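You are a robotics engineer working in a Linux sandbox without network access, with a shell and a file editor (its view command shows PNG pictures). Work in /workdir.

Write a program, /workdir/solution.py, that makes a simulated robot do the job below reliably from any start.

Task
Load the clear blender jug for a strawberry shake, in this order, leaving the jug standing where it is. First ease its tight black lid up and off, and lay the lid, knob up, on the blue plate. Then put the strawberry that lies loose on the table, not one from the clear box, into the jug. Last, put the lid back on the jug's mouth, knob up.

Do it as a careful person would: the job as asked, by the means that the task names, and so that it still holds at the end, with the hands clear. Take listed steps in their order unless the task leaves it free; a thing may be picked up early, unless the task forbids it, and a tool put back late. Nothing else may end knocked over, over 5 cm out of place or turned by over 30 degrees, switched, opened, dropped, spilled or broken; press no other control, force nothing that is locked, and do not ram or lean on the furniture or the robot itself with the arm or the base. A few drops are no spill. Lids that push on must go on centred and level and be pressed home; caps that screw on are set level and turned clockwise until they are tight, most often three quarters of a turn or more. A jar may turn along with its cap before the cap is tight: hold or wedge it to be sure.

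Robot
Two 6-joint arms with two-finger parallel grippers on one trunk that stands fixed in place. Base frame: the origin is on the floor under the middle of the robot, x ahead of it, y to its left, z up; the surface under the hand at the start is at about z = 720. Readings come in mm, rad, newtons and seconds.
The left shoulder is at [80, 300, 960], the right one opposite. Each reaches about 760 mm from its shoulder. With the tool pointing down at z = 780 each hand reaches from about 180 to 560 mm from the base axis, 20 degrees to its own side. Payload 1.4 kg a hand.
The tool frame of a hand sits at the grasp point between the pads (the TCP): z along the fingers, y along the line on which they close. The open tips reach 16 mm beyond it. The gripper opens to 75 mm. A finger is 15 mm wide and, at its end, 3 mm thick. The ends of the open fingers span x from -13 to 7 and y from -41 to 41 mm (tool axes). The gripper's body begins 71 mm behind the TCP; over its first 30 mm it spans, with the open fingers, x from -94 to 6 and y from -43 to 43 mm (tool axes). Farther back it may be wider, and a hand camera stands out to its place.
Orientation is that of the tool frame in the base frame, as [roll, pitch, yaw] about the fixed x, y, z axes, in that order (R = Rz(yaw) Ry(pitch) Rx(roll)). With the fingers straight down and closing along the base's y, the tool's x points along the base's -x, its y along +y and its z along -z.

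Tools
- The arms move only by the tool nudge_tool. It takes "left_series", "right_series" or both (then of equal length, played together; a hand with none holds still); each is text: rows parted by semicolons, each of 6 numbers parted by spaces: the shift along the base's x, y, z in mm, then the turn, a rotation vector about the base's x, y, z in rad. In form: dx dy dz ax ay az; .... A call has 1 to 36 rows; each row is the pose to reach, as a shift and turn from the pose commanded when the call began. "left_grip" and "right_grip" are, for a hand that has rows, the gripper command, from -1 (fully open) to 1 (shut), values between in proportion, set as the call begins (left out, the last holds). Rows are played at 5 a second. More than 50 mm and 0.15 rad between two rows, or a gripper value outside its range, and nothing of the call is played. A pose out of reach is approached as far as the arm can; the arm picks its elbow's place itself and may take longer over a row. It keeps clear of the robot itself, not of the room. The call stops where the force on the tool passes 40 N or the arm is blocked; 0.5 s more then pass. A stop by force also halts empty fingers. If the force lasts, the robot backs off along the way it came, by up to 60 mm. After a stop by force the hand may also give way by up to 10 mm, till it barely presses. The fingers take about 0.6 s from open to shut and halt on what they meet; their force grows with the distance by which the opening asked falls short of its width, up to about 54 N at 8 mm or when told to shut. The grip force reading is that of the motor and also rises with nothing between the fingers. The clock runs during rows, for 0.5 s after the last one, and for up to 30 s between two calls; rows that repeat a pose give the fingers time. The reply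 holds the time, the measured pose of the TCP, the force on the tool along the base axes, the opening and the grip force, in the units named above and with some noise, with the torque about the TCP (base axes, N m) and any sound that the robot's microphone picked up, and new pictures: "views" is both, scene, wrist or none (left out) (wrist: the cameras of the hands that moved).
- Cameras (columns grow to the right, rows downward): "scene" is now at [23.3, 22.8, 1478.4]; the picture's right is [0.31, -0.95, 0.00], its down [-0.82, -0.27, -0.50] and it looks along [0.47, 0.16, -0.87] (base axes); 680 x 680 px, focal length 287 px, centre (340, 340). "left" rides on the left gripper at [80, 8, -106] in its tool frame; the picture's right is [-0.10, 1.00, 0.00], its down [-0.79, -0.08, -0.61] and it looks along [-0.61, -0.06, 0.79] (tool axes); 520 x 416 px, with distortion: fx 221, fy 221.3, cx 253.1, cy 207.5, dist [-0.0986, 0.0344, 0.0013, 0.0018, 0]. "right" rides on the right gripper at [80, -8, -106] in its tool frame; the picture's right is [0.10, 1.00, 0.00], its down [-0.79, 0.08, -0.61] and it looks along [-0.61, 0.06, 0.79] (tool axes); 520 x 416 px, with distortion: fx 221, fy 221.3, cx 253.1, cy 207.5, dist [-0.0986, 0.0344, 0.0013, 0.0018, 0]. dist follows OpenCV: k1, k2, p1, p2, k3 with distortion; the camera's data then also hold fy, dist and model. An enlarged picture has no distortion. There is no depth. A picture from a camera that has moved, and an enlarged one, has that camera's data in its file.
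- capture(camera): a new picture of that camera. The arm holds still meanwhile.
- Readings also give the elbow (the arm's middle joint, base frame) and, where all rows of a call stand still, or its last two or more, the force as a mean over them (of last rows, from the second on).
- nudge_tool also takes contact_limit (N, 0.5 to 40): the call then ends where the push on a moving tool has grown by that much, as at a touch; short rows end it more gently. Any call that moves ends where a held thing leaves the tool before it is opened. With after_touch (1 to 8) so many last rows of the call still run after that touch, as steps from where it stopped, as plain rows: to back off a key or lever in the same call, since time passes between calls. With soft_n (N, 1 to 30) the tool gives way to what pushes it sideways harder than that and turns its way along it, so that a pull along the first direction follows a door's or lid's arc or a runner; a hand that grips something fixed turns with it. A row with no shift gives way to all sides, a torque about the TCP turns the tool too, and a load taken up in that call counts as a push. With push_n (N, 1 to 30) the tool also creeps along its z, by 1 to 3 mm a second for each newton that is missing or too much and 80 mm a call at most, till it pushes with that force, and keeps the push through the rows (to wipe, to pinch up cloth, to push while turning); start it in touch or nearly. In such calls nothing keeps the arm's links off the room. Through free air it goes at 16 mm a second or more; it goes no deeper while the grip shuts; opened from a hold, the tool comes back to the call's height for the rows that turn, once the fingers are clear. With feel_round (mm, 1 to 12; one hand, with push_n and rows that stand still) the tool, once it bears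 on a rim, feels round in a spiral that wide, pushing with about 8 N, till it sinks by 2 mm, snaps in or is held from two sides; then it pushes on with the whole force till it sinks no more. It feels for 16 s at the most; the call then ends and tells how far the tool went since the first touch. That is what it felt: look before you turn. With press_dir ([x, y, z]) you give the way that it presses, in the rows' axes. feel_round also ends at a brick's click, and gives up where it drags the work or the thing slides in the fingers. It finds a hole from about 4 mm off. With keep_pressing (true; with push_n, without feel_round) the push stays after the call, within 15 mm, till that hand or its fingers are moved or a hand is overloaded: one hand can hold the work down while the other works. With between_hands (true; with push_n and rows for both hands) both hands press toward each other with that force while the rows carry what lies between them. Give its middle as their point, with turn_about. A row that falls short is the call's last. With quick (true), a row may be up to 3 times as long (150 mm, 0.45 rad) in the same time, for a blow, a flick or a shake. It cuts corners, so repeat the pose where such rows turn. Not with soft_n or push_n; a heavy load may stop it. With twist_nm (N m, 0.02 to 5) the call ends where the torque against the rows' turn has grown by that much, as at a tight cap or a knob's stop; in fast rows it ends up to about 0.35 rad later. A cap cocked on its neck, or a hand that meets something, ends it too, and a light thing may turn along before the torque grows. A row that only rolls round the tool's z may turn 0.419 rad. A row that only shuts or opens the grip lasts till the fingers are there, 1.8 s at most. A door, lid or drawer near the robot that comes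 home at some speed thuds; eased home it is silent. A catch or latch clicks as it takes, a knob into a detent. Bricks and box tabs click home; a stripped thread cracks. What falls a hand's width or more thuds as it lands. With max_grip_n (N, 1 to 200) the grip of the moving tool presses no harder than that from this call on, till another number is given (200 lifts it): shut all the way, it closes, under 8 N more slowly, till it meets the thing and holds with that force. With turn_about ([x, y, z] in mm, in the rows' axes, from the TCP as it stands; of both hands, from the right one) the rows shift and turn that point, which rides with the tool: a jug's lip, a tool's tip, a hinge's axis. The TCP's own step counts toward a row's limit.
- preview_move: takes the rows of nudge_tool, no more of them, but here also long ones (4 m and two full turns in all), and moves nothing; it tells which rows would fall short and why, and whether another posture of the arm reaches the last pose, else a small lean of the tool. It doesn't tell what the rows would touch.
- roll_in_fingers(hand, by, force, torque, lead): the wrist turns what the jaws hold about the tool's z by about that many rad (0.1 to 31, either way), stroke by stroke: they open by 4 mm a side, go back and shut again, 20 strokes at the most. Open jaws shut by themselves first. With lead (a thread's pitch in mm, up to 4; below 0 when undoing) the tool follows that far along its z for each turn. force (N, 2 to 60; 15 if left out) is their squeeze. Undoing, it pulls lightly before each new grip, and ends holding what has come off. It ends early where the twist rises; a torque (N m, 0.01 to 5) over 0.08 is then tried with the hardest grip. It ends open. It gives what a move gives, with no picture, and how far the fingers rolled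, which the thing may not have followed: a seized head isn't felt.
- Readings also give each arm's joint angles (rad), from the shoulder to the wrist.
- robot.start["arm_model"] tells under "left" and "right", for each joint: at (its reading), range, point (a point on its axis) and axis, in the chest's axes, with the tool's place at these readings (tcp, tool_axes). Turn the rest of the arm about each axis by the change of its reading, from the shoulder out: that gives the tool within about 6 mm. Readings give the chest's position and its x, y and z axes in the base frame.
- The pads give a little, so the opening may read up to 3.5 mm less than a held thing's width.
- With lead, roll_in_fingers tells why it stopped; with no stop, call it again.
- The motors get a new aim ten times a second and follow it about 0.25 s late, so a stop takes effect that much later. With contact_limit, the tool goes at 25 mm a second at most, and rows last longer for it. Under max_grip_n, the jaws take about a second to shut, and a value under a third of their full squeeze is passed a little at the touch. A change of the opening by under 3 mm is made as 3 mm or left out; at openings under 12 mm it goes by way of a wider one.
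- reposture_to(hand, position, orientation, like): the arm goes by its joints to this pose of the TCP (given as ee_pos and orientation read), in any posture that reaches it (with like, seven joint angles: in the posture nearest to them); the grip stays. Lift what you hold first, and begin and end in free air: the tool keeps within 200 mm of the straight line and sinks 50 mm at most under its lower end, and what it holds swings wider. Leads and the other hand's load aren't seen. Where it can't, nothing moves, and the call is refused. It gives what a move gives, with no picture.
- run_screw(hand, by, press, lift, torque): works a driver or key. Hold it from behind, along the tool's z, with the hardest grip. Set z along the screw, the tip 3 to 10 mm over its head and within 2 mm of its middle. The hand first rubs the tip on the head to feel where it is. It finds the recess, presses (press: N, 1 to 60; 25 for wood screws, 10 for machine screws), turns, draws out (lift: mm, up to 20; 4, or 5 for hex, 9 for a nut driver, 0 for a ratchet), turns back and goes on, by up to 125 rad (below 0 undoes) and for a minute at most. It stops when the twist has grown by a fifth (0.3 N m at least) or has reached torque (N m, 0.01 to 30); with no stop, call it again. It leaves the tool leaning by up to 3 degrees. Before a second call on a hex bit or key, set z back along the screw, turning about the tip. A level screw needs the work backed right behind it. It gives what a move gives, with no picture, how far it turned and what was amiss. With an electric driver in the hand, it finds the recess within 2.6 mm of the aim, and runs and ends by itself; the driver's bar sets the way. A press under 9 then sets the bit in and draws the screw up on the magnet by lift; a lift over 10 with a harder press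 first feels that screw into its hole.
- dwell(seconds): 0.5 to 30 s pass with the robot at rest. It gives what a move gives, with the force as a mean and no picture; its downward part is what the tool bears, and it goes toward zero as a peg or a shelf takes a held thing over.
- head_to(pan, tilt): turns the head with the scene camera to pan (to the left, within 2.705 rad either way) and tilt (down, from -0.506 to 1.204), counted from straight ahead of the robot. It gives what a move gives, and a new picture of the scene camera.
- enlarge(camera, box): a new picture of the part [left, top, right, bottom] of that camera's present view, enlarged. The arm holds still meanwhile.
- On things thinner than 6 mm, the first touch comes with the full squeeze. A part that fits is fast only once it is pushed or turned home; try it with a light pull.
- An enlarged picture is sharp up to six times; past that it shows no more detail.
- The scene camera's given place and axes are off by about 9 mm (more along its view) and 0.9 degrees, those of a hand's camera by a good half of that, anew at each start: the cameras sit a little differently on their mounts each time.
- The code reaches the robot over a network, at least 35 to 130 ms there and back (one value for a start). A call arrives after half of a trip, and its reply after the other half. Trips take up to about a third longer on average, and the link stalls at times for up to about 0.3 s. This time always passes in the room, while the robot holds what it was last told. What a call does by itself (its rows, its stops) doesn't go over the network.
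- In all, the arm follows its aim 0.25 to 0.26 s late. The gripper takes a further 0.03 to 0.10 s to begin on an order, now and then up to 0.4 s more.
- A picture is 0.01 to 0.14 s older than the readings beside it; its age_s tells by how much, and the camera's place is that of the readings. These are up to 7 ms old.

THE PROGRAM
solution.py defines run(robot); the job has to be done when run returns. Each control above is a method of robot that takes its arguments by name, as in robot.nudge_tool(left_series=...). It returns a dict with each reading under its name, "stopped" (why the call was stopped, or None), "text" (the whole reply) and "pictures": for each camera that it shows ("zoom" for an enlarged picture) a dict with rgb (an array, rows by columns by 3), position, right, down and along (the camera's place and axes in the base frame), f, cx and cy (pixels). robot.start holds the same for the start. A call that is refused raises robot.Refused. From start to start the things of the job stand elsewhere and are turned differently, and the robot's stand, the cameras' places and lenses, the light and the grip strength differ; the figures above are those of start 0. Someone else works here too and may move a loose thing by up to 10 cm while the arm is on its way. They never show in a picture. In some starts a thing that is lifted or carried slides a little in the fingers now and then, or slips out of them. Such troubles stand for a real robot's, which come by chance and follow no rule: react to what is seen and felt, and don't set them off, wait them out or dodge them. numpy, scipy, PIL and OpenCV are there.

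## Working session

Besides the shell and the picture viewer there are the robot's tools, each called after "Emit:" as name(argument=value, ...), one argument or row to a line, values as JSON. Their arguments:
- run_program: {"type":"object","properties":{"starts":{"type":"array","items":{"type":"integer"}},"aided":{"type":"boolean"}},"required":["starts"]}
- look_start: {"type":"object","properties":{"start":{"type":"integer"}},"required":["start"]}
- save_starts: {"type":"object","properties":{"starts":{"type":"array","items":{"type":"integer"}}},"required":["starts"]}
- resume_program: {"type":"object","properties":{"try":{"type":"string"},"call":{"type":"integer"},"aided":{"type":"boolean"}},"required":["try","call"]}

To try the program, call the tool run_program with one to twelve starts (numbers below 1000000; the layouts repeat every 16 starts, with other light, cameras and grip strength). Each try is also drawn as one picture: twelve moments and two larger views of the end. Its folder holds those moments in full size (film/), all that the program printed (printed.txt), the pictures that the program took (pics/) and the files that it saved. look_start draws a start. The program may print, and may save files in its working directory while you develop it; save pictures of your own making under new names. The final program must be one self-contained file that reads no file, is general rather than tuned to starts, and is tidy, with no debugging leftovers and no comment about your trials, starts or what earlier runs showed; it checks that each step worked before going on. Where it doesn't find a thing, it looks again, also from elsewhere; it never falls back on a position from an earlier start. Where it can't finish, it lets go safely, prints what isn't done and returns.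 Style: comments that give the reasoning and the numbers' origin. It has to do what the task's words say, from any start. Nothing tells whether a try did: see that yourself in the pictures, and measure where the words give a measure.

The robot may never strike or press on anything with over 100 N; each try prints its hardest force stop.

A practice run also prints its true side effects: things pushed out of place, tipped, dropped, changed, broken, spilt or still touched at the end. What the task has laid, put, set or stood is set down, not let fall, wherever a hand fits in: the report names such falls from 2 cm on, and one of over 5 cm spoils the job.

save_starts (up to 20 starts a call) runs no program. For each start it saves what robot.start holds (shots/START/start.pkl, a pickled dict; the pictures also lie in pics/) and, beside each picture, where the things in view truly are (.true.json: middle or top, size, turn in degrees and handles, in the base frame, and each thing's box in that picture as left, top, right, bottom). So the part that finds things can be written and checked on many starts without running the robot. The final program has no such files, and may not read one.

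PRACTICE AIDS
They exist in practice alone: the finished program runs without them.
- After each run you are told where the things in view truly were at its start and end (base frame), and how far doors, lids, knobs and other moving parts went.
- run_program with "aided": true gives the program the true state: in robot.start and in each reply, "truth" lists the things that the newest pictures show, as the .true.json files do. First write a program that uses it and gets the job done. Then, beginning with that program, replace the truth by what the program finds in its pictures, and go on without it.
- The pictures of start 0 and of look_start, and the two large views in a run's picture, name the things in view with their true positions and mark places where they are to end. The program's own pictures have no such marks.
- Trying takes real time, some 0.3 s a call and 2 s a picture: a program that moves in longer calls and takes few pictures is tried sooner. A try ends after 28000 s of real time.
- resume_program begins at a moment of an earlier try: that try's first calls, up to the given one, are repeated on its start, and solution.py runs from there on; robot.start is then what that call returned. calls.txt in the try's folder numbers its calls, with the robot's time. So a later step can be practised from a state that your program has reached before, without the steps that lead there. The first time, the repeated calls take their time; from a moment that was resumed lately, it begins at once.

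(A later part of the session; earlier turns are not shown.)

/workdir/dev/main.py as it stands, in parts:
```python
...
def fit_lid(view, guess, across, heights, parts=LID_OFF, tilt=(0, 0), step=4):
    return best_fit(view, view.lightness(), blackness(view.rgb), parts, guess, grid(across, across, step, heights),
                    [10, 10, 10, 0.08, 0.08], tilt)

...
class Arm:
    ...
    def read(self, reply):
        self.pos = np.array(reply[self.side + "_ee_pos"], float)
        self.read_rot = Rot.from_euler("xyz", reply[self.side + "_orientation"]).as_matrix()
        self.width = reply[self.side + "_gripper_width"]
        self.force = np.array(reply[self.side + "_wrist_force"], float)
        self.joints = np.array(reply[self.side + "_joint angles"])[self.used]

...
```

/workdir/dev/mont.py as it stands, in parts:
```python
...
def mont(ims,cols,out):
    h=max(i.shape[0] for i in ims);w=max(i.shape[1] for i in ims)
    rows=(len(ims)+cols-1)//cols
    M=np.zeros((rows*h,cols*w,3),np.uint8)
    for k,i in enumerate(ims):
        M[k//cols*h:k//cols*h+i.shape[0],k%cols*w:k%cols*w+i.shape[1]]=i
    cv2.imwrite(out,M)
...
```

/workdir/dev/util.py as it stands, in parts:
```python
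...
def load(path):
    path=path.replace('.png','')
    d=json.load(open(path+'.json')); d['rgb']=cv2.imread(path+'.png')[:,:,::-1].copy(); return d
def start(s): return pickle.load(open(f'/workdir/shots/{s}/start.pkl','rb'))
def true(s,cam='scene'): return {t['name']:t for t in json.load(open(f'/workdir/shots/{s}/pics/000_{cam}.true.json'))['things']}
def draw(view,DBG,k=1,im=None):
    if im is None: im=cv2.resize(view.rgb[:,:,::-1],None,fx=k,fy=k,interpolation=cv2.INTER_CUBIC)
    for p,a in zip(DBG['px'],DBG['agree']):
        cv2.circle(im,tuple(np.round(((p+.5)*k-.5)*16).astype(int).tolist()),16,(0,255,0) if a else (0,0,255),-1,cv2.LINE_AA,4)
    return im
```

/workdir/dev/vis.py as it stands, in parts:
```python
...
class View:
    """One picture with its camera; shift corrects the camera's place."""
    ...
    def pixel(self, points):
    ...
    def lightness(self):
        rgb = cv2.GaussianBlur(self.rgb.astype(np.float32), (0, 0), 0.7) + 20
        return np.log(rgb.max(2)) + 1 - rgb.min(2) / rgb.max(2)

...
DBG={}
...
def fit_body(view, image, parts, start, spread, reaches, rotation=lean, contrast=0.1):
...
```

```bash
cd /workdir; cat dev/main.py; cat dev/tail.py; cat dev/build.sh; cat dev/util.py; cat dev/mont.py
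```

```text
TABLE = 720.0
MOUTH = TABLE + 205
FINGER = np.array([[-35.3, 37.5, -29.9], [-3.2, 37.5, 14.6], [8.8, 38.8, 17.0], [7.4, 45.1, -11.2], [8.2, 60.7, -51.2]])
TIP = np.array([8.0, 0.0, 16.5])

class Trouble(Exception):
    pass

def best_fit(view, image, inside, parts, guess, shifts, spread, tilt=(0, 0), band=5.0, rotation=lean):
    scale = view.f[0] / np.linalg.norm(guess - view.eye)
    soft = cv2.GaussianBlur(image, (0, 0), max(0.6, 0.25 * band * scale))
    reach = max(4, int(1.6 * band * scale))
    reaches = sorted({reach, max(3, reach * 2 // 3), max(3, reach // 2)}, reverse=True) + [4, 4, 3, 3, 2]
    fits = [fit_body(view, image, parts, np.r_[place, tilt], spread, reaches, rotation)
            for place in search_body(view, soft, inside, parts[0], np.asarray(guess, float), shifts, band)]
    return max(fits, key=lambda fit: fit[1])

def fit_lid(view, guess, across, heights, parts=LID_OFF, tilt=(0, 0), step=4):
    return best_fit(view, view.lightness(), blackness(view.rgb), parts, guess, grid(across, across, step, heights),
                    [10, 10, 10, 0.08, 0.08], tilt)

def fit_plate(view, guess, shifts, spread):
    blue = cv2.GaussianBlur(blueness(view.rgb), (0, 0), 0.7)
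    return best_fit(view, -blue, np.clip((blue - 0.25) / 0.15, 0, 1), PLATE, guess, shifts, spread, band=8)

def hand_rotation(heading, tilt):
    return turn([0, 0, heading]) @ turn([0, -tilt, 0]) @ np.diag([-1.0, 1.0, -1.0])

class Arm:
    def __init__(self, robot, side):
        self.robot, self.side = robot, side
        self.sign = 1 if side == "left" else -1
        model = robot.start["arm_model"][side]
        chest, axes = np.array(robot.start["chest position"]), np.array(robot.start["chest axes"])
        self.used = [i for i, (low, high) in enumerate(model["range"]) if high > low]
        self.home = np.array(model["at"])[self.used]
        self.limits = np.array(model["range"])[self.used]
        self.pivots = np.array(model["point"])[self.used] @ axes + chest
        self.hinges = unit(np.array(model["axis"])[self.used] @ axes)
        self.home_pos = np.array(model["tcp"]) @ axes + chest
        self.home_rot = Rot.from_matrix((np.array(model["tool_axes"]) @ axes).T).as_matrix()
        self.bend = np.eye(3)
        self.camera_shift = np.zeros(3)
        self.read(robot.start)
        self.aim_pos, self.aim_rot = self.pos.copy(), self.read_rot.copy()

    def read(self, reply):
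        self.pos = np.array(reply[self.side + "_ee_pos"], float)
        self.read_rot = Rot.from_euler("xyz", reply[self.side + "_orientation"]).as_matrix()
        self.width = reply[self.side + "_gripper_width"]
        self.force = np.array(reply[self.side + "_wrist_force"], float)
        self.joints = np.array(reply[self.side + "_joint angles"])[self.used]

    @property
    def rot(self):
        return self.read_rot @ self.bend

    def forward(self, joints):
        rot, shift, pivots, hinges = np.eye(3), np.zeros(3), [], []
        for hinge, pivot, angle in zip(self.hinges, self.pivots, joints - self.home):
            pivots.append(rot @ pivot + shift)
            hinges.append(rot @ hinge)
            step = turn(hinge * angle)
            shift, rot = rot @ (pivot - step @ pivot) + shift, rot @ step
        pos = rot @ self.home_pos + shift
        return pos, rot @ self.home_rot, np.c_[np.cross(hinges, pos - np.array(pivots)), hinges].T

    def reaches(self, pos, rot):
        joints, scale = self.home.copy(), np.array([1, 1, 1, 200, 200, 200.0])
        low, high = self.limits[:, 0] + 0.08, self.limits[:, 1] - 0.08
        high[2] = min(high[2], ELBOW_MAX)
        for _ in range(40):
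            at, facing, slopes = self.forward(joints)
            miss = np.r_[pos - at, turn_of(rot @ self.bend.T @ facing.T)] * scale
            if np.linalg.norm(miss) < 0.5:
                return True
            slopes = slopes * scale[:, None]
            step = np.linalg.solve(slopes.T @ slopes + 25 * np.eye(6), slopes.T @ miss)
            joints = np.clip(joints + step * min(1, 0.3 / np.abs(step).max()), low, high)
        return False

    def heading_to(self, point):
        return np.arctan2(point[1] - self.pivots[0][1], point[0] - self.pivots[0][0])

    def shift(self, by=(0, 0, 0), twist=(0, 0, 0), step=30.0, hold=0, grip=None, **options):
        total = np.r_[by, twist].astype(float)
        count = int(np.ceil(max(np.linalg.norm(by) / step, np.linalg.norm(twist) / 0.11, 1)))
        count = min(count, 36 - hold)
        rows = [total * min(1, (i + 1) / count) for i in range(count + hold)]
        options[self.side + "_series"] = "; ".join(" ".join("%.4f" % v for v in row) for row in rows)
        if grip is not None:
            options[self.side + "_grip"] = float(np.clip(1 - grip / 37.5, -1, 1))
        reply = self.robot.nudge_tool(**options)
        self.read(reply)
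        if reply["stopped"]:
            self.aim_pos, self.aim_rot = self.pos.copy(), self.read_rot.copy()
        else:
            self.aim_pos, self.aim_rot = self.aim_pos + total[:3], turn(total[3:]) @ self.aim_rot
        LOG(self.side, 't', reply['t'], 'pos', self.pos, 'lag', self.pos - self.aim_pos, np.degrees(turn_of(self.read_rot @ self.aim_rot.T)), 'f', self.force, 'w', self.width, reply['stopped'] or '')
        return reply["stopped"]

    def go(self, pos, rot=None, **options):
        twist = np.zeros(3) if rot is None else turn_of(rot @ self.bend.T @ self.aim_rot.T)
        return self.shift(pos - self.aim_pos, twist, **options)

    def trim(self, pos, rot, **options):
        return self.shift(pos - self.pos, turn_of(rot @ self.rot.T), **options)

    def view_of(self, picture):
        view = View(picture, self.read_rot @ self.camera_shift)
        back = self.rot @ self.read_rot.T
        view.eye = self.pos + back @ (view.eye - self.pos)
        view.axes = view.axes @ back.T
        return view

    def look(self):
        reply = self.robot.capture(camera=self.side)
        if self.side + "_ee_pos" in reply:
            self.read(reply)
        return self.view_of(reply["pictures"][self.side])

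    def find_camera(self, view):
        share = np.linspace(0, 1, 14)[:, None]
        pieces = [(0, 1, share), (2, 3, np.linspace(0.15, 0.9, 6)[:, None]), (3, 4, share[1:])]
        points = np.vstack([FINGER[a] + (FINGER[b] - FINGER[a]) * t for a, b, t in pieces])
        along = np.vstack([np.tile(unit(FINGER[b] - FINGER[a]), (len(t), 1)) for a, b, t in pieces])
        points, along = np.vstack([points, points * [1, -1, 1]]), np.vstack([along, along * [-1, 1, -1]])
        def place(values, extra=0):
            return self.pos + (points + extra + values) @ self.rot.T
        def outline(values):
            return place, unit(view.pixel(place(values, along)) - view.pixel(place(values)))[:, ::-1] * [1, -1]
        values, agree = fit_edges(view, view.lightness(), outline, np.zeros(3), [6, 6, 6], (18, 12, 8, 4, 3), 0.1)
        LOG('camera', self.side, values, agree)
        if agree > 0.7:
            self.camera_shift = self.camera_shift - values
        return agree > 0.7

    def level(self, tilt):
        self.bend = self.read_rot.T @ turn([-tilt[0], -tilt[1], 0]) @ self.rot

    def park(self):
        if self.pos[2] < 1000:
            self.go(np.r_[self.pos[:2], 1015], self.rot)
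        self.go(np.array([260, 400 * self.sign, 1015.0]), hand_rotation(0.35 * self.sign, 0.4), step=40)

ELBOW_MAX = 2.75

class Job:
    def __init__(self, robot):
        self.robot = robot
        self.left, self.right = Arm(robot, "left"), Arm(robot, "right")
        self.wide = View(robot.start["pictures"]["scene"])

    def overview(self):
        self.wide = View(self.robot.capture(camera="scene")["pictures"]["scene"])
        return self.wide

    def close_up(self, point, radius):
        middle = self.wide.pixel(point)
        half = max(self.wide.size[0] / 12, radius * self.wide.f[0] / ((point - self.wide.eye) @ self.wide.axes[2]))
        middle = np.clip(middle, half, self.wide.size - half)
        box = np.round(np.r_[middle - half, middle + half]).tolist()
        return View(self.robot.enlarge(camera="scene", box=box)["pictures"]["zoom"])

    def find_foot(self, view, guess, across):
        return best_fit(view, view.lightness(), blackness(view.rgb), FOOT, guess, grid(across, across, 2), [5, 5, 0.01, 1e-4, 1e-4], band=3)

    def survey(self):
        view = self.overview()
        lid, agree = best_fit(view, view.lightness(), blackness(view.rgb), LID, np.array([520, 0, MOUTH]), grid(280, 450, 5), [10, 10, 0.1, 1e-3, 1e-3], band=6)
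        LOG('lid', lid, agree)
        self.plate, agree = fit_plate(view, np.array([520, 0, TABLE]), grid(280, 600, 8), [10, 10, 0.1, 1e-3, 1e-3])
        LOG('plate', self.plate, agree)
        view = self.close_up(lid[:3] - 70 * UP, 150)
        ray = unit(lid[:3] - view.eye)
        self.seat, agree = best_fit(view, view.lightness(), blackness(view.rgb), LID, lid[:3], np.arange(-40, 41, 4)[:, None] * ray, [10, 10, 10, 0.03, 0.03])
        LOG('seat', self.seat[:3], np.degrees(self.seat[3:]), agree)
        self.foot, agree = self.find_foot(view, self.seat[:3] - 205 * UP, 12)
        LOG('foot', self.foot[:3], agree)
        self.jug = lid[:3]

    def lid_tilt(self, arm):
        for tilt in np.radians([45, 48, 51, 54, 57, 60]):
            if arm.reaches(self.jug + 105 * UP, hand_rotation(arm.heading_to(self.jug), tilt)):
                return tilt
        raise Trouble("the jug is out of reach")

    def take_lid(self, arm, guess, seated):
        heading = arm.heading_to(guess)
        rot = hand_rotation(heading, self.tilt)
        parts = LID if seated else LID_OFF
        arm.go(guess + 72 * UP - rot @ TIP, rot, hold=1, grip=75)
        lid, agree = fit_lid(arm.look(), guess + 5 * UP, 40, range(-20, 21, 5), parts)
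        LOG('hover', lid[:3], np.degrees(lid[3:]), agree)
        if seated:
            before = arm.rot
            arm.level(lid[3:])
            lid = np.r_[arm.pos + arm.rot @ before.T @ (lid[:3] - arm.pos), 0, 0]
        for height in (40, 24, 15.5, 15.5):
            rot = lean(lid) @ hand_rotation(heading, self.tilt)
            arm.trim(lid[:3] + lean(lid) @ (height * UP) - rot @ TIP, rot, step=8, hold=1)
            lid, agree = fit_lid(arm.look(), lid[:3], 6, (-4, 0, 4), parts, lid[3:], 3)
            miss = lean(lid).T @ (arm.pos + arm.rot @ TIP - lid[:3])
            LOG('near', lid[:3], np.degrees(lid[3:]), agree, 'tip', miss)
            if height < 20 and np.hypot(*miss[:2]) < 2.5 and miss[2] < 17.5:
                break
        arm.shift(grip=0, hold=3, max_grip_n=200)
        lid, agree = fit_lid(arm.look(), lid[:3], 6, (-4, 0, 4), parts, lid[3:], 3)
        LOG('held', lid[:3], np.degrees(lid[3:]), agree)
        return lid

    def run(self):
        for arm in (self.left, self.right):
            arm.find_camera(arm.view_of(self.robot.start["pictures"][arm.side]))
            arm.park()
        self.survey()
        arm = self.left
        self.tilt = self.lid_tilt(arm)
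        LOG('tilt', np.degrees(self.tilt))
        lid = self.take_lid(arm, self.jug, True)
        pos, rot = arm.pos.copy(), arm.rot
        for k in range(8):
            arm.trim(np.r_[pos[:2], arm.pos[2] + 8], rot, step=3)
            if arm.pos[2] - pos[2] > 16: break
        view = self.close_up(self.jug - 60 * UP, 160)
        LOG('foot', self.find_foot(view, self.foot[:3], 20))
        LOG('head lid', fit_lid(view, self.seat[:3] + arm.pos - pos, 6, (-4, 0, 4), step=3))
        arm.shift(30 * UP, step=10, hold=1)
        view = self.close_up(self.jug - 50 * UP, 170)
        LOG('foot', self.find_foot(view, self.foot[:3], 20))
        LOG('head lid', fit_lid(view, self.seat[:3] + arm.pos - pos, 6, (-4, 0, 4), step=3))
        LOG('hand lid', fit_lid(arm.look(), lid[:3] + arm.pos - pos, 6, (-4, 0, 4), step=3))

def run(robot):
    Job(robot).run()

# ---- development wrapper
import pickle as _pk
np.set_printoptions(precision=1, suppress=True, linewidth=200)
def LOG(*a):
    def f(x):
        if isinstance(x,tuple): return ' '.join(str(f(y)) for y in x)
        if isinstance(x,np.ndarray) and x.shape==(5,): return '%s %s'%(x[:3],np.degrees(x[3:]))
        return '%.2f'%x if isinstance(x,float) else x
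    print(*[f(x) for x in a])
class _Logged:
    def __init__(s,robot):
        s.r=robot; s.start=robot.start; s.Refused=robot.Refused; s.log=[('start',{},s.strip(robot.start))]; s.n=0
    def strip(s,r):
        d=dict(r)
        if 'pictures' in d: d['pictures']={k:{a:b for a,b in p.items() if a!='rgb'} for k,p in d['pictures'].items()}
        return d
    def __getattr__(s,n):
        def f(**k):
            r=getattr(s.r,n)(**k); s.log.append((n,k,s.strip(r))); s.n+=1
            if n in ('capture','enlarge'):
                print('  #%d'%s.n,n,k['camera'],'|',' | '.join('%s %s t%s y%s'%(t['name'].split()[-1],[int(c) for c in t['centre']],t.get('tilt'),int(t.get('yaw',0))) for t in r.get('truth') or [] if t['name'] in ('blender lid','blender jug','strawberry','side plate')))
            for l in r['text'].split('\n'):
                if l.startswith('heard'): print('     ',l)
            return r
        return f
_run=run
def run(robot):
    L=_Logged(robot)
    try: _run(L)
    finally:
        _pk.dump(L.log,open('log.pkl','wb')); print('.\n'*0,end='')
cd /workdir; cat dev/vis.py dev/main.py dev/tail.py > solution.py; python3 -c "import ast;ast.parse(open('solution.py').read())"
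import json,cv2,numpy as np,pickle,glob
from mont import mont
np.set_printoptions(precision=2, suppress=True, linewidth=170)
def load(path):
    path=path.replace('.png','')
    d=json.load(open(path+'.json')); d['rgb']=cv2.imread(path+'.png')[:,:,::-1].copy(); return d
def start(s): return pickle.load(open(f'/workdir/shots/{s}/start.pkl','rb'))
def true(s,cam='scene'): return {t['name']:t for t in json.load(open(f'/workdir/shots/{s}/pics/000_{cam}.true.json'))['things']}
def draw(view,DBG,k=1,im=None):
    if im is None: im=cv2.resize(view.rgb[:,:,::-1],None,fx=k,fy=k,interpolation=cv2.INTER_CUBIC)
    for p,a in zip(DBG['px'],DBG['agree']):
        cv2.circle(im,tuple(np.round(((p+.5)*k-.5)*16).astype(int).tolist()),16,(0,255,0) if a else (0,0,255),-1,cv2.LINE_AA,4)
    return im
import sys,cv2,numpy as np
def mont(ims,cols,out):
    h=max(i.shape[0] for i in ims);w=max(i.shape[1] for i in ims)
    rows=(len(ims)+cols-1)//cols
    M=np.zeros((rows*h,cols*w,3),np.uint8)
    for k,i in enumerate(ims):
        M[k//cols*h:k//cols*h+i.shape[0],k%cols*w:k%cols*w+i.shape[1]]=i
    cv2.imwrite(out,M)
if __name__=='__main__':
    mont([cv2.imread(f) for f in sys.argv[3:]],int(sys.argv[2]),sys.argv[1])
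```

```bash
cd /workdir; cat runs/010_start0/printed.txt; ls runs/010_start0 runs/010_start0/pics; cat runs/010_start0/calls.txt | cut -c1-150
```

```text
camera left [ 0.3 -2.4 -5.3] 0.95
left t 1.60 pos [ 404.   297.8 1009.5] lag [ 4.1  0.7 -5.5] [-0.1 -1.5  0.1] f [-4.5 -0.4 -4.5] w 75.00 
left t 3.40 pos [ 258.6  401.5 1015.8] lag [-1.4  1.5  0.8] [-0.1  0.4 -0. ] f [1.8 1.8 3.7] w 75.00 
camera right [-1.4 -1.4  1.4] 0.94
right t 5.00 pos [ 395.1 -300.4 1010.3] lag [-2.8 -0.5 -4.7] [-0.   0.  -0.1] f [-5.   0.  -3.1] w 75.00 
right t 6.60 pos [ 259.2 -398.3 1011.7] lag [-0.8  1.7 -3.3] [-0.1  0.2 -0.2] f [ 4.  -0.6  3.7] w 75.00 
  #5 capture scene | lid [430, 31, 932] t0 y-164 | plate [382, 375, 730] t0 y-49 | strawberry [461, -255, 742] t0 y-140 | jug [406, 24, 823] t0 y-164
lid [438.1  18.7 925. ] [ 0. -0.] 0.81
plate [389.3 369.9 720. ] [ 0. -0.] 0.97
  #6 enlarge scene | lid [430, 31, 932] t0 y-164 | plate [382, 375, 730] t0 y-49 | strawberry [461, -255, 742] t0 y-140 | jug [406, 24, 823] t0 y-164
seat [427.8  18.  936.5] [ 0.4 -0.9] 0.98
foot [427.2  19.9 731.5] 0.27
tilt 45.00
left t 11.00 pos [ 430.6   25.5 1013.9] lag [-2.7  3.2 -0.4] [-0.   0.2  0.6] f [-3.2  3.4 -1.9] w 75.00 
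  #8 capture left | lid [430, 31, 932] t0 y-164 | plate [382, 375, 730] t0 y-49 | strawberry [461, -255, 742] t0 y-140 | jug [406, 24, 823] t0 y-164
hover [430.7  18.5 938.5] [-2.7 -3.2] 0.80
left t 12.60 pos [425.2  23.9 991.2] lag [ 0.8  1.5 -4.9] [0.2 0.6 0.4] f [ 3.9 -2.9  2.1] w 75.00 
  #10 capture left | lid [430, 31, 932] t0 y-164 | plate [382, 375, 730] t0 y-49 | strawberry [461, -255, 742] t0 y-140 | jug [406, 24, 823] t0 y-164
near [425.5  22.8 939.3] [-0.7 -0.9] 0.94 tip [ 4.9 -2.8 34.4]
left t 14.10 pos [419.8  26.1 980.5] lag [ 0.5  0.7 -4.9] [0.3 0.7 0.1] f [ 3.5 -2.8  0.3] w 75.00 
  #12 capture left | lid [430, 31, 932] t0 y-164 | plate [382, 375, 730] t0 y-49 | strawberry [461, -255, 742] t0 y-140 | jug [406, 24, 823] t0 y-164
near [425.3  23.  939.5] [-0.7 -1. ] 0.74 tip [-0.1 -1.  23.7]
left t 15.50 pos [420.3  25.9 975.7] lag [ 0.9 -0.4 -1.4] [ 0.1  0.5 -0.2] f [ 3.8 -1.9  0.1] w 75.00 
  #14 capture left | lid [430, 31, 932] t0 y-164 | plate [382, 375, 730] t0 y-49 | strawberry [461, -255, 742] t0 y-140 | jug [406, 24, 823] t0 y-164
near [425.1  23.3 939.7] [-0.8 -1. ] 0.67 tip [ 0.6 -1.6 18.8]
left t 16.70 pos [419.6  27.5 972.5] lag [ 0.8 -0.3 -1.3] [ 0.4  0.3 -0.1] f [ 3.  -2.3  1.4] w 75.00 
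  #16 capture left | lid [430, 31, 932] t0 y-164 | plate [382, 375, 730] t0 y-49 | strawberry [461, -255, 742] t0 y-140 | jug [406, 24, 823] t0 y-164
near [425.2  23.7 939.8] [-0.8 -1.1] 0.61 tip [-0.1 -0.1 15.5]
left t 18.40 pos [419.8  27.8 972.6] lag [ 1.  -0.  -1.2] [ 0.3  0.4 -0.1] f [ 1.6 -2.3  0.8] w 50.40 
  #18 capture left | lid [430, 30, 932] t0 y-164 | plate [382, 375, 730] t0 y-49 | strawberry [461, -255, 742] t0 y-140 | jug [406, 24, 823] t0 y-164
held [425.1  23.7 939.7] [-0.8 -1. ] 0.63
left t 19.80 pos [418.9  28.4 973.3] lag [ 0.1  0.6 -8.5] [ 0.4  0.7 -0.1] f [-0.5 -0.5 -2.5] w 50.40 
left t 21.00 pos [417.3  30.  975.4] lag [ -2.4   2.8 -14.4] [ 1.3  1.8 -0.1] f [ 0.4  0.3 -3.6] w 50.40 
left t 22.20 pos [418.8  29.3 983. ] lag [ -3.4   4.3 -14.8] [ 1.5  2.  -0.1] f [ 0.4 -0.7 -2.5] w 50.40 
left t 23.40 pos [421.1  26.2 992.3] lag [ -2.1   2.7 -13.5] [ 1.2  1.7 -0.1] f [-0.5  0.7 -3. ] w 50.40 
  #23 enlarge scene | lid [431, 29, 951] t0 y-164 | plate [382, 375, 730] t0 y-49 | strawberry [461, -255, 742] t0 y-140 | jug [406, 24, 823] t0 y-164
foot [427.4  19.9 731.5] [-0. -0.] 0.27
head lid [429.7  16.1 955.2] [ 0.2 -1.7] 0.67
left t 25.10 pos [ 421.5   26.4 1022.4] lag [ -1.7   2.9 -13.4] [ 1.3  1.8 -0.1] f [ 0.1 -1.  -3.2] w 50.40 
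  #25 enlarge scene | lid [431, 29, 981] t0 y-164 | plate [382, 375, 730] t0 y-49 | strawberry [461, -255, 742] t0 y-140 | jug [406, 24, 823] t0 y-164
foot [446.4  19.7 731.5] [0. 0.] 0.32
head lid [430.1  15.6 984.3] [-0.  -1.4] 0.65
  #26 capture left | lid [431, 29, 981] t0 y-164 | plate [382, 375, 730] t0 y-49 | strawberry [461, -255, 742] t0 y-140 | jug [406, 24, 823] t0 y-164
hand lid [427.5  20.7 987.7] [-1.5  1.2] 0.62
runs/010_start0:
calls.txt
film
film.png
log.pkl
pics
printed.txt
solution.py

runs/010_start0/pics:
000_left.json
000_left.png
000_right.json
000_right.png
000_scene.json
000_scene.png
006_scene.json
006_scene.png
007_zoom.json
007_zoom.png
009_left.json
009_left.png
012_left.json
012_left.png
014_left.json
014_left.png
016_left.json
016_left.png
018_left.json
018_left.png
021_left.json
021_left.png
026_zoom.json
026_zoom.png
029_zoom.json
029_zoom.png
030_left.json
030_left.png
1 1.6 s nudge_tool
2 3.4 s nudge_tool
3 5.0 s nudge_tool
4 6.6 s nudge_tool
5 6.7 s capture
6 7.2 s enlarge
7 11.0 s nudge_tool
8 11.1 s capture
9 12.6 s nudge_tool
10 12.7 s capture
11 14.1 s nudge_tool
12 14.2 s capture
13 15.5 s nudge_tool
14 15.6 s capture
15 16.7 s nudge_tool
16 16.8 s capture
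17 18.4 s nudge_tool
18 18.5 s capture
19 19.8 s nudge_tool
20 21.0 s nudge_tool
21 22.2 s nudge_tool
22 23.4 s nudge_tool
23 23.5 s enlarge
24 25.1 s nudge_tool
25 25.2 s enlarge
26 25.6 s capture
```

View /workdir/start0/pics/000_scene.png

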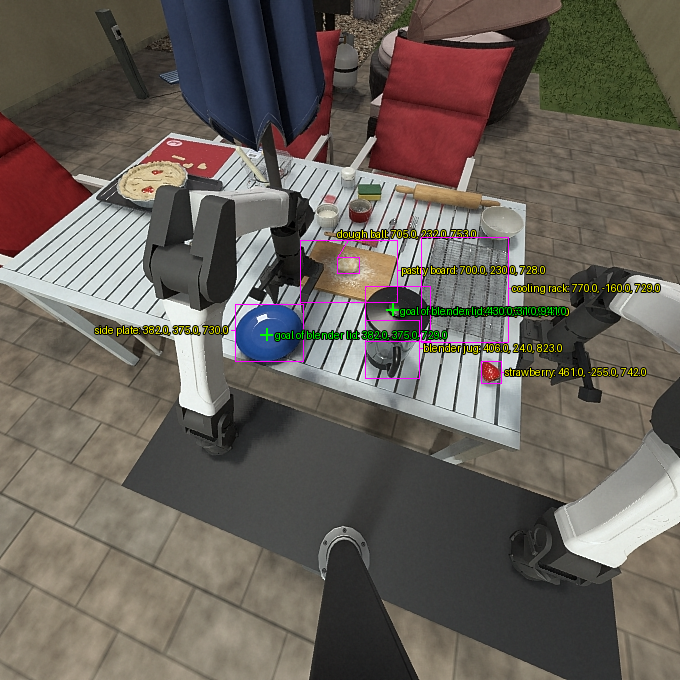

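```bash
cd /workdir/dev; python3 mont.py m.png 2 ../runs/010_start0/pics/007_zoom.png ../runs/010_start0/pics/029_zoom.png ../runs/010_start5/pics/007_zoom.png $(ls ../runs/010_start5/pics/*zoom.png | tail -1); python3 mont.py m1.png 2 ../runs/010_start0/pics/009_left.png ../runs/010_start0/pics/012_left.png ../runs/010_start0/pics/021_left.png ../runs/010_start0/pics/030_left.png
```

```text
(no output)
```

View /workdir/dev/m.png

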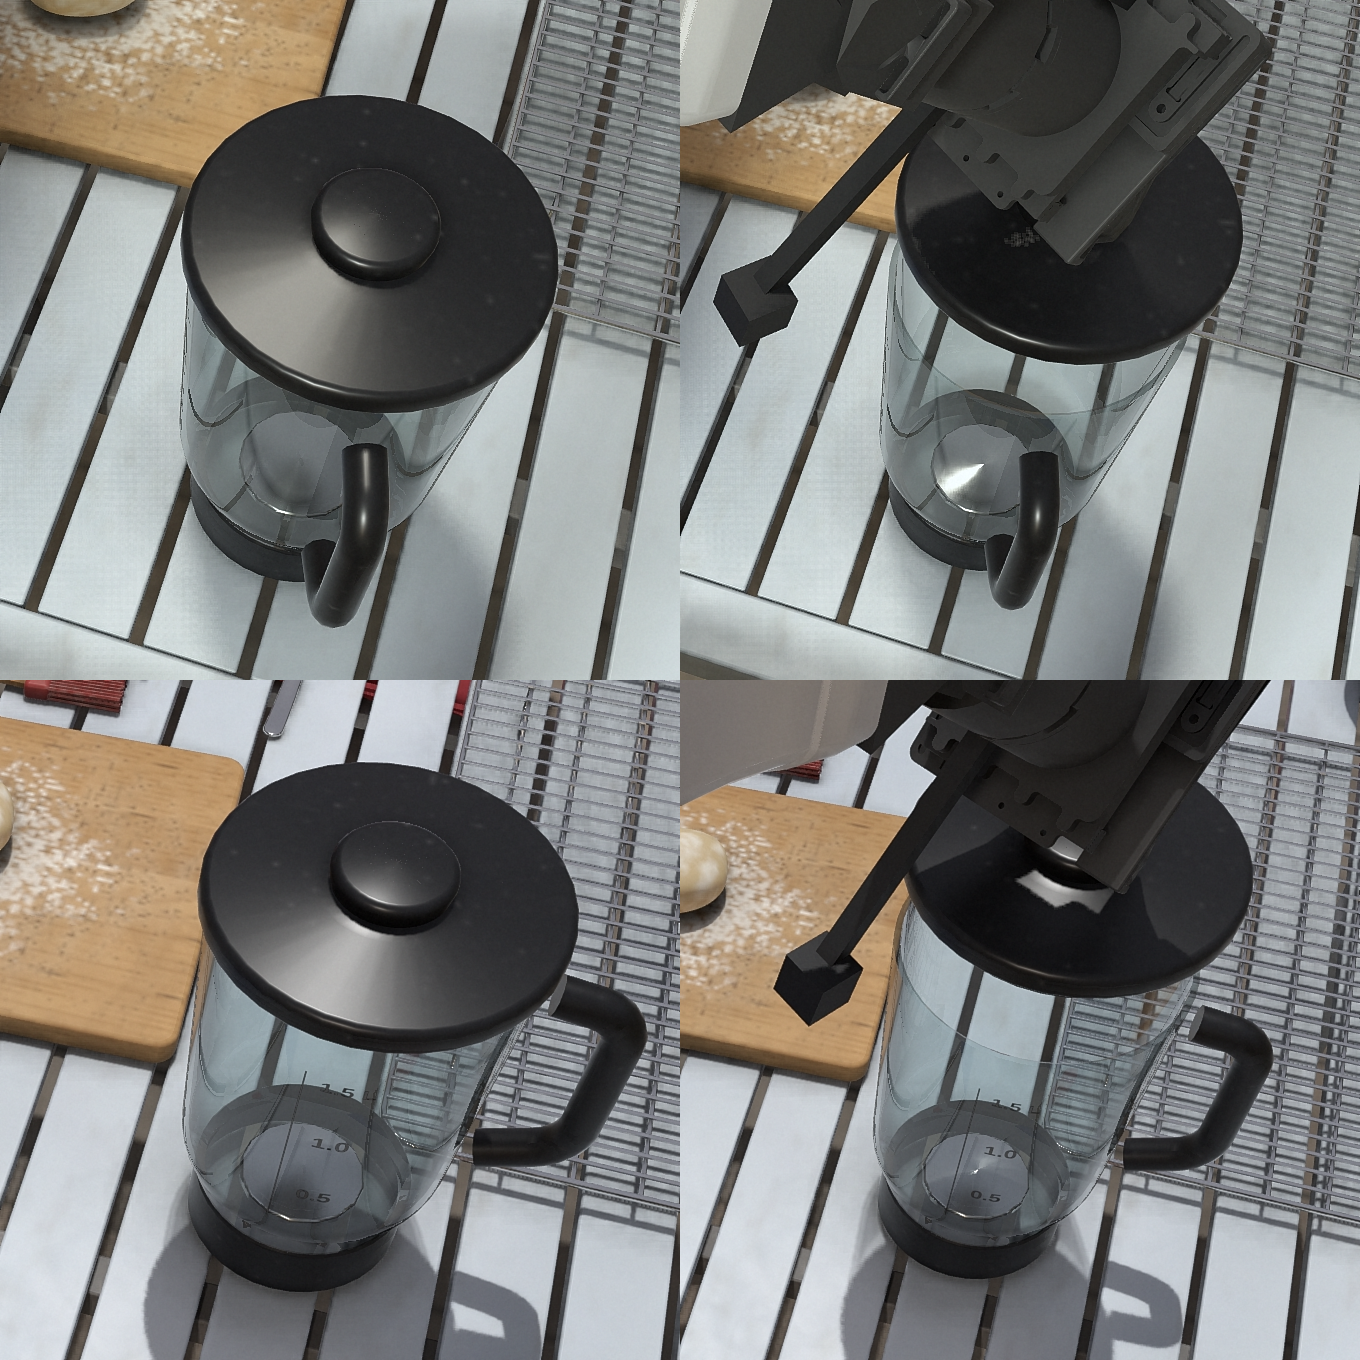

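View /workdir/dev/m1.png

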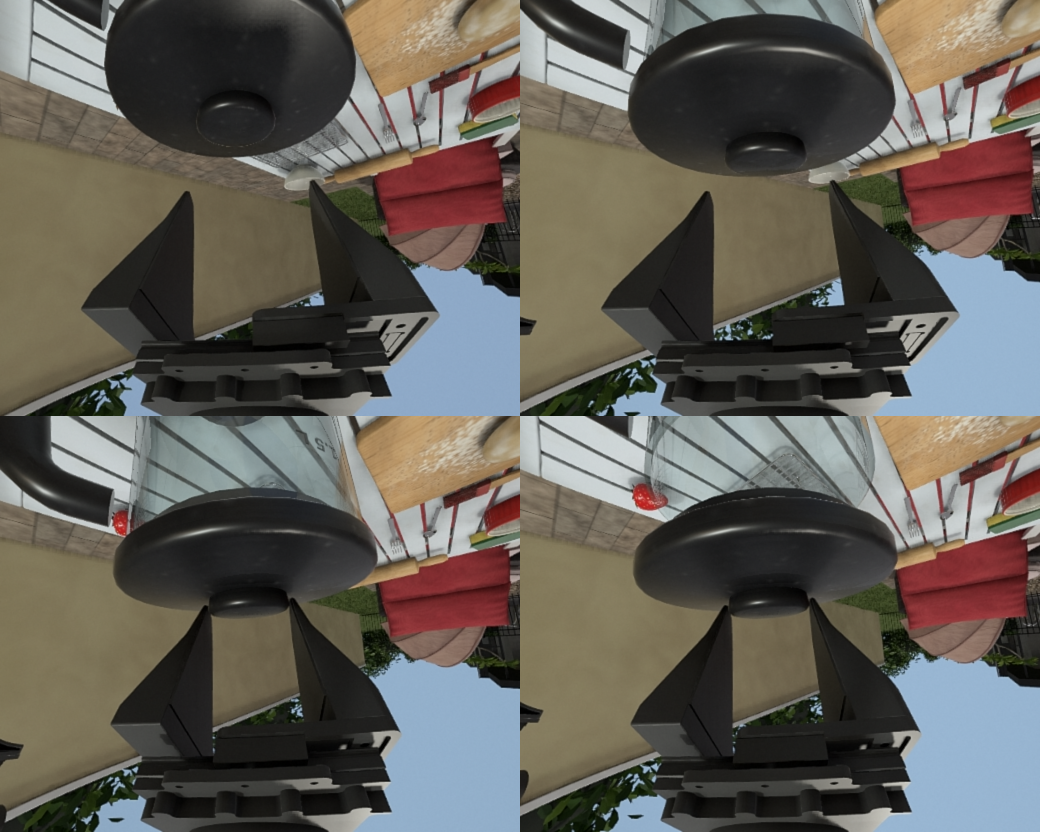

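```bash
cd /workdir; for s in 1 5 7 9 12; do echo == $s; sed -n '/^held/,$p' runs/010_start$s/printed.txt | cut -c1-130; done; cd dev; cat > t.py <<'E'
from util import *
for s in range(16):
    T=true(s); 
    lid=np.array(T['blender lid']['centre']); 
    st=start(s)
    TT={}
    for cam in('scene','left','right'): TT.update(true(s,cam))
    pl=np.array(TT['side plate']['centre']) if 'side plate' in TT else np.zeros(3); sb=np.array(TT['strawberry']['centre']) if 'strawberry' in TT else np.zeros(3)
    yaw=np.radians(T['blender jug']['yaw']); h=lid[:2]+108*np.array([np.cos(yaw),np.sin(yaw)])
    print(s,lid[:2],pl[:2],sb[:2],'yaw',int(np.degrees(yaw)),'plate-jug %.0f plate-handle %.0f berry-jug %.0f berry-handle %.0f'%(np.hypot(*(pl-lid)[:2]),np.hypot(*(pl[:2]-h)),np.hypot(*(sb-lid)[:2]),np.hypot(*(sb[:2]-h))), 'berry yaw',TT.get('strawberry',{}).get('yaw'))
E
python3 t.py
```

```text
== 1
held [517.5  49.1 923.9] [-0.9 -1.5] 0.58
left t 19.50 pos [510.1  53.6 953.7] lag [ -1.8  -0.  -15.7] [0.6 0.7 0. ] f [ 1.8 -1.1 -3.3] w 50.20 
left t 20.60 pos [509.4  53.6 957.3] lag [ -4.4   1.  -20.1] [1.1 1.6 0. ] f [ 0.6 -0.7 -3.1] w 50.20 
left t 21.80 pos [510.5  53.8 965.6] lag [ -5.9   2.2 -19.8] [ 1.4  2.  -0. ] f [ 0.8 -0.6 -2.5] w 50.20 
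left t 22.90 pos [512.5  52.6 972.7] lag [ -5.4   2.2 -20.7] [ 1.2  1.8 -0.1] f [-2.1  0.  -3. ] w 50.20 
  #23 enlarge scene | lid [517, 46, 952] t0 y112 | plate [487, 416, 730] t0 y113 | strawberry [615, -133, 742] t0 y8 | jug [509, 7
foot [511.6  47.8 728.9] [0. 0.] 0.37
head lid [512.9  44.1 952.7] [ 0.4 -1.2] 0.61
left t 24.60 pos [ 515.    51.2 1004. ] lag [ -2.9   0.8 -19.4] [ 1.1  1.5 -0.1] f [-0.3  0.1 -2.8] w 50.20 
  #25 enlarge scene | lid [519, 45, 984] t1 y112 | plate [487, 416, 730] t0 y113 | strawberry [615, -133, 742] t0 y8 | jug [509, 7
foot [511.6  47.8 728.9] [0. 0.] 0.38
head lid [516.3  41.8 983.3] [ 0.  -1.3] 0.62
  #26 capture left | lid [519, 45, 984] t1 y112 | plate [487, 416, 730] t0 y113 | strawberry [615, -133, 742] t0 y8 | jug [509, 70
hand lid [520.5  47.3 975.8] [-1.  -2.6] 0.64
== 5
held [579.8  -3.3 928.7] [-0.8 -1.6] 0.60
left t 19.10 pos [569.6   1.9 959.1] lag [  0.1   2.3 -19.7] [0.4 1.  0.1] f [-1.9  1.3 -4. ] w 51.10 
left t 20.30 pos [570.3   1.5 968.8] lag [ -1.5   2.5 -18. ] [0.8 1.5 0. ] f [-6.8  4.4 -3.3] w 51.10 
left t 21.60 pos [571.    0.9 976. ] lag [ -2.4   2.1 -18.8] [ 0.9  1.7 -0. ] f [ 4.7 -2.8 -0.9] w 51.10 
  #20 enlarge scene | lid [579, 0, 950] t0 y-90 | plate [435, 322, 730] t0 y54 | strawberry [422, -108, 742] t0 y147 | jug [580, -
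foot [569.4  -0.7 736.1] [0. 0.] 0.46
head lid [569.5   1.4 957.9] [-0.7 -1.9] 0.57
left t 23.30 pos [ 570.8    2.1 1007.9] lag [ -2.6   3.3 -16.9] [0.7 1.4 0.1] f [-9.1  5.9 -5.4] w 51.10 
  #22 enlarge scene | lid [579, -1, 984] t0 y-90 | plate [435, 322, 730] t0 y54 | strawberry [422, -108, 742] t0 y147 | jug [580, 
foot [569.5  -0.7 736.1] [0. 0.] 0.46
head lid [567.2   1.6 992.4] [-0.8 -1.3] 0.64
  #23 capture left | lid [579, -1, 984] t0 y-90 | plate [435, 322, 730] t0 y54 | strawberry [422, -108, 742] t0 y147 | jug [580, -
hand lid [580.3  -5.8 977.3] [-2.   0.9] 0.63
== 7
held [473.4  22.6 932. ] [-1.  -1.6] 0.59
left t 18.90 pos [466.   28.3 961.4] lag [ -2.2   1.4 -12.7] [0.5 0.7 0. ] f [-1.9  1.9 -2.6] w 51.00 
left t 20.10 pos [466.7  28.5 964.1] lag [ -3.9   2.7 -18. ] [1.1 1.6 0. ] f [-4.   4.  -4.8] w 51.00 
left t 21.30 pos [469.6  26.4 969.9] lag [ -2.7   1.9 -20.2] [1.  1.5 0.1] f [ 3.5 -2.6 -1.2] w 51.00 
left t 22.50 pos [467.1  28.5 975.8] lag [ -4.    3.2 -22.3] [1.1 1.8 0. ] f [ 0.3  0.4 -3.2] w 51.00 
left t 23.80 pos [468.3  26.3 984.4] lag [ -4.1   2.3 -21.7] [ 1.   1.7 -0.1] f [ 0.1  0.5 -3.1] w 51.00 
  #22 enlarge scene | lid [475, 25, 956] t0 y-2 | plate [463, 307, 730] t0 y-32 | strawberry [380, -167, 742] t0 y-34 | jug [501, 
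foot [466.7  23.1 729.7] [-0.  0.] 0.39
head lid [469.7  22.4 956.2] [-1.3 -0.6] 0.63
left t 25.50 pos [ 469.7   25.8 1013.4] lag [ -2.7   1.8 -22.7] [ 1.   1.7 -0.1] f [-2.   0.6 -4.1] w 51.00 
  #24 enlarge scene | lid [476, 24, 985] t0 y-2 | plate [463, 307, 730] t0 y-32 | strawberry [380, -167, 742] t0 y-34 | jug [501, 
foot [466.7  23.2 729.7] [-0.  0.] 0.38
head lid [471.2  22.  985.7] [-1.1 -0.8] 0.61
  #25 capture left | lid [476, 24, 985] t0 y-2 | plate [463, 307, 730] t0 y-32 | strawberry [380, -167, 742] t0 y-34 | jug [501, 2
hand lid [474.9  21.2 985.7] [-1.  -1.5] 0.63
== 9
held [ 480.9 -128.5  942. ] [ 0.1 -0.9] 0.72
left t 20.00 pos [ 473.2 -121.2  976.9] lag [ -1.3   3.2 -14.4] [1.2 1.3 0.3] f [ 1.  -0.7 -2.3] w 49.40 
left t 21.20 pos [ 474.4 -122.4  986.5] lag [ -1.7   3.8 -12.8] [1.3 1.3 0.1] f [-0.1  3.8 -2.7] w 49.40 
left t 22.50 pos [ 474.9 -124.   999.8] lag [-1.6  2.8 -7.5] [ 0.8  0.7 -0.1] f [ 0.7  1.1 -0.3] w 49.40 
  #20 enlarge scene | lid [488, -121, 957] t1 y-176 | plate [491, 169, 730] t0 y-157 | strawberry [462, -290, 742] t0 y-171 | jug 
foot [ 484.8 -120.9  721.7] [-0.  0.] 0.31
head lid [ 486.8 -122.9  951.1] [-0.9 -2.1] 0.62
left t 24.30 pos [ 474.4 -122.8 1035.1] lag [-2.1  4.  -2.2] [ 0.5  0.3 -0.1] f [-5.4  6.1 -5.2] w 49.40 
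  #22 enlarge scene | lid [488, -122, 993] t1 y-176 | plate [491, 169, 730] t0 y-157 | strawberry [462, -290, 742] t0 y-171 | jug 
foot [ 484.8 -121.1  721.7] [-0.  0.] 0.33
head lid [ 484.6 -121.9  989.8] [-0.8 -3. ] 0.60
  #23 capture left | lid [488, -122, 993] t1 y-176 | plate [491, 169, 730] t0 y-157 | strawberry [462, -290, 742] t0 y-171 | jug [
hand lid [ 481.3 -128.7 1002.6] [-0.4 -1.6] 0.68
== 12
held [455.   -4.5 924.1] [ 0.2 -0.2] 0.68
left t 18.60 pos [449.1   0.4 955.8] lag [-1.8  0.1 -6.6] [-0.1  0.   0.1] f [ 0.  -0.6 -0.5] w 50.90 
left t 19.70 pos [448.4   1.4 959.1] lag [ -3.6   2.2 -11.3] [0.5 0.9 0.1] f [-1.2  1.   0.5] w 50.90 
left t 20.90 pos [448.4  -0.6 962.4] lag [ -5.4   2.3 -16. ] [1.  1.6 0.1] f [ 3.2 -2.7 -0.6] w 50.90 
left t 22.10 pos [451.1  -1.1 968.3] lag [ -4.5   1.9 -18.1] [1.2 1.8 0.2] f [ 0.1 -1.1 -3.2] w 50.90 
left t 23.30 pos [450.8  -1.2 976.1] lag [ -3.9   1.4 -18.3] [1.2 1.6 0. ] f [-2.9  2.2 -5.2] w 50.90 
  #22 enlarge scene | lid [454, -8, 953] t0 y-11 | plate [518, 296, 730] t0 y93 | strawberry [547, -236, 742] t0 y92 | jug [478, -
foot [464.4  -6.4 708.4] [0. 0.] 0.32
head lid [448.7  -2.6 932.5] [-1.  -1.2] 0.62
left t 25.00 pos [ 452.4   -1.4 1004.8] lag [ -2.3   1.2 -19.6] [1.1 1.5 0. ] f [ 0.4  0.5 -2.1] w 50.90 
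  #24 enlarge scene | lid [456, -9, 981] t0 y-11 | plate [518, 296, 730] t0 y93 | strawberry [547, -236, 742] t0 y92 | jug [478, -
foot [445.2  -4.9 708.4] [0. 0.] 0.36
head lid [450.4  -3.3 961. ] [-1.  -1.2] 0.62
  #25 capture left | lid [456, -9, 981] t0 y-11 | plate [518, 296, 730] t0 y93 | strawberry [547, -236, 742] t0 y92 | jug [478, -1
hand lid [457.1  -5.2 974.5] [ 0.1 -0.1] 0.67
0 [430.  31.] [382. 375.] [ 461. -255.] yaw -164 plate-jug 347 plate-handle 378 berry-jug 288 berry-handle 290 berry yaw -140.0
1 [518.  47.] [487. 416.] [ 615. -133.] yaw 112 plate-jug 370 plate-handle 269 berry-jug 204 berry-handle 312 berry yaw 8.0
2 [630.  50.] [529. 426.] [ 520. -188.] yaw -90 plate-jug 389 plate-handle 494 berry-jug 262 berry-handle 170 berry yaw 99.0
3 [489. -50.] [401. 171.] [ 544. -235.] yaw -171 plate-jug 238 plate-handle 239 berry-jug 193 berry-handle 233 berry yaw 26.0
4 [479. -52.] [438. 142.] [ 544. -308.] yaw 179 plate-jug 198 plate-handle 203 berry-jug 264 berry-handle 311 berry yaw 131.0
5 [580.   0.] [435. 322.] [ 422. -108.] yaw -90 plate-jug 353 plate-handle 454 berry-jug 191 berry-handle 158 berry yaw 147.0
6 [414. -43.] [442. 332.] [ 414. -259.] yaw -28 plate-jug 376 plate-handle 431 berry-jug 216 berry-handle 191 berry yaw 38.0
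7 [476.  27.] [463. 307.] [ 380. -167.] yaw -2 plate-jug 280 plate-handle 308 berry-jug 216 berry-handle 279 berry yaw -34.0
8 [446.   7.] [443. 351.] [ 507. -269.] yaw -176 plate-jug 344 plate-handle 367 berry-jug 283 berry-handle 317 berry yaw 27.0
9 [ 487. -119.] [491. 169.] [ 462. -290.] yaw -174 plate-jug 288 plate-handle 319 berry-jug 173 berry-handle 180 berry yaw -171.0
10 [517. -90.] [476. 287.] [ 474. -351.] yaw 172 plate-jug 379 plate-handle 368 berry-jug 265 berry-handle 283 berry yaw 37.0
11 [522. -53.] [482. 311.] [ 559. -233.] yaw -167 plate-jug 366 plate-handle 394 berry-jug 184 berry-handle 211 berry yaw -154.0
12 [453.  -8.] [518. 296.] [ 547. -236.] yaw -10 plate-jug 311 plate-handle 325 berry-jug 247 berry-handle 210 berry yaw 92.0
13 [557.  45.] [543. 413.] [ 509. -174.] yaw 100 plate-jug 368 plate-handle 262 berry-jug 224 berry-handle 327 berry yaw -26.0
14 [482. -12.] [481. 291.] [ 503. -352.] yaw -93 plate-jug 303 plate-handle 411 berry-jug 341 berry-handle 234 berry yaw -127.0
15 [496.   5.] [479. 232.] [ 531. -216.] yaw -119 plate-jug 228 plate-handle 323 berry-jug 224 berry-handle 155 berry yaw 169.0
```

```bash
cd /workdir/dev; cat > t.py <<'E'
from util import *
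exec(open('vis.py').read()); exec(open('main.py').read())
import re
def LOG(*a): pass
ims=[]
for s in (0,5):
    fs=sorted(glob.glob(f'../runs/010_start{s}/pics/*_left.png'))[1:]
    for f in (fs[1],fs[-3],fs[-1]):
        v=View(load(f))
        # guess from the camera's place
        lid=np.array(true(s)['blender lid']['centre'],float)-[0,0,7]
        if f==fs[-1]: lid[2]+=50
        val,ag=fit_lid(v,lid,24,range(-20,21,5),LID_OFF)
        val,ag=fit_body(v,v.lightness(),LID_OFF,val,[10,10,10,.08,.08],(4,3,3,2))
        print(f,val[:3],np.degrees(val[3:]),ag)
        im=draw(v,DBG,2.6); c=v.pixel(val[:3])*2.6
        x0=int(max(0,c[0]-420)); y0=int(max(0,c[1]-200))
        ims.append(im[y0:y0+440,x0:x0+840])
mont([ims[i] for i in (0,3,1,4,2,5)],2,'m.png')
E
python3 t.py
```

```text
../runs/010_start0/pics/012_left.png [423.58  20.96 942.81] [-3.38 -3.98] 0.9444444444444444
../runs/010_start0/pics/018_left.png [422.88  21.32 941.23] [-4.06 -1.57] 0.6442307692307693
../runs/010_start0/pics/030_left.png [424.58  19.66 991.48] [-4.25 -1.93] 0.625
../runs/010_start5/pics/012_left.png [581.32  -3.33 927.74] [ 0.26 -1.1 ] 0.8372093023255814
../runs/010_start5/pics/016_left.png [582.21  -5.97 925.59] [-0.7  1.6] 0.6371681415929203
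../runs/010_start5/pics/027_left.png [581.46  -5.9  977.21] [-0.98  1.3 ] 0.6283185840707964
```

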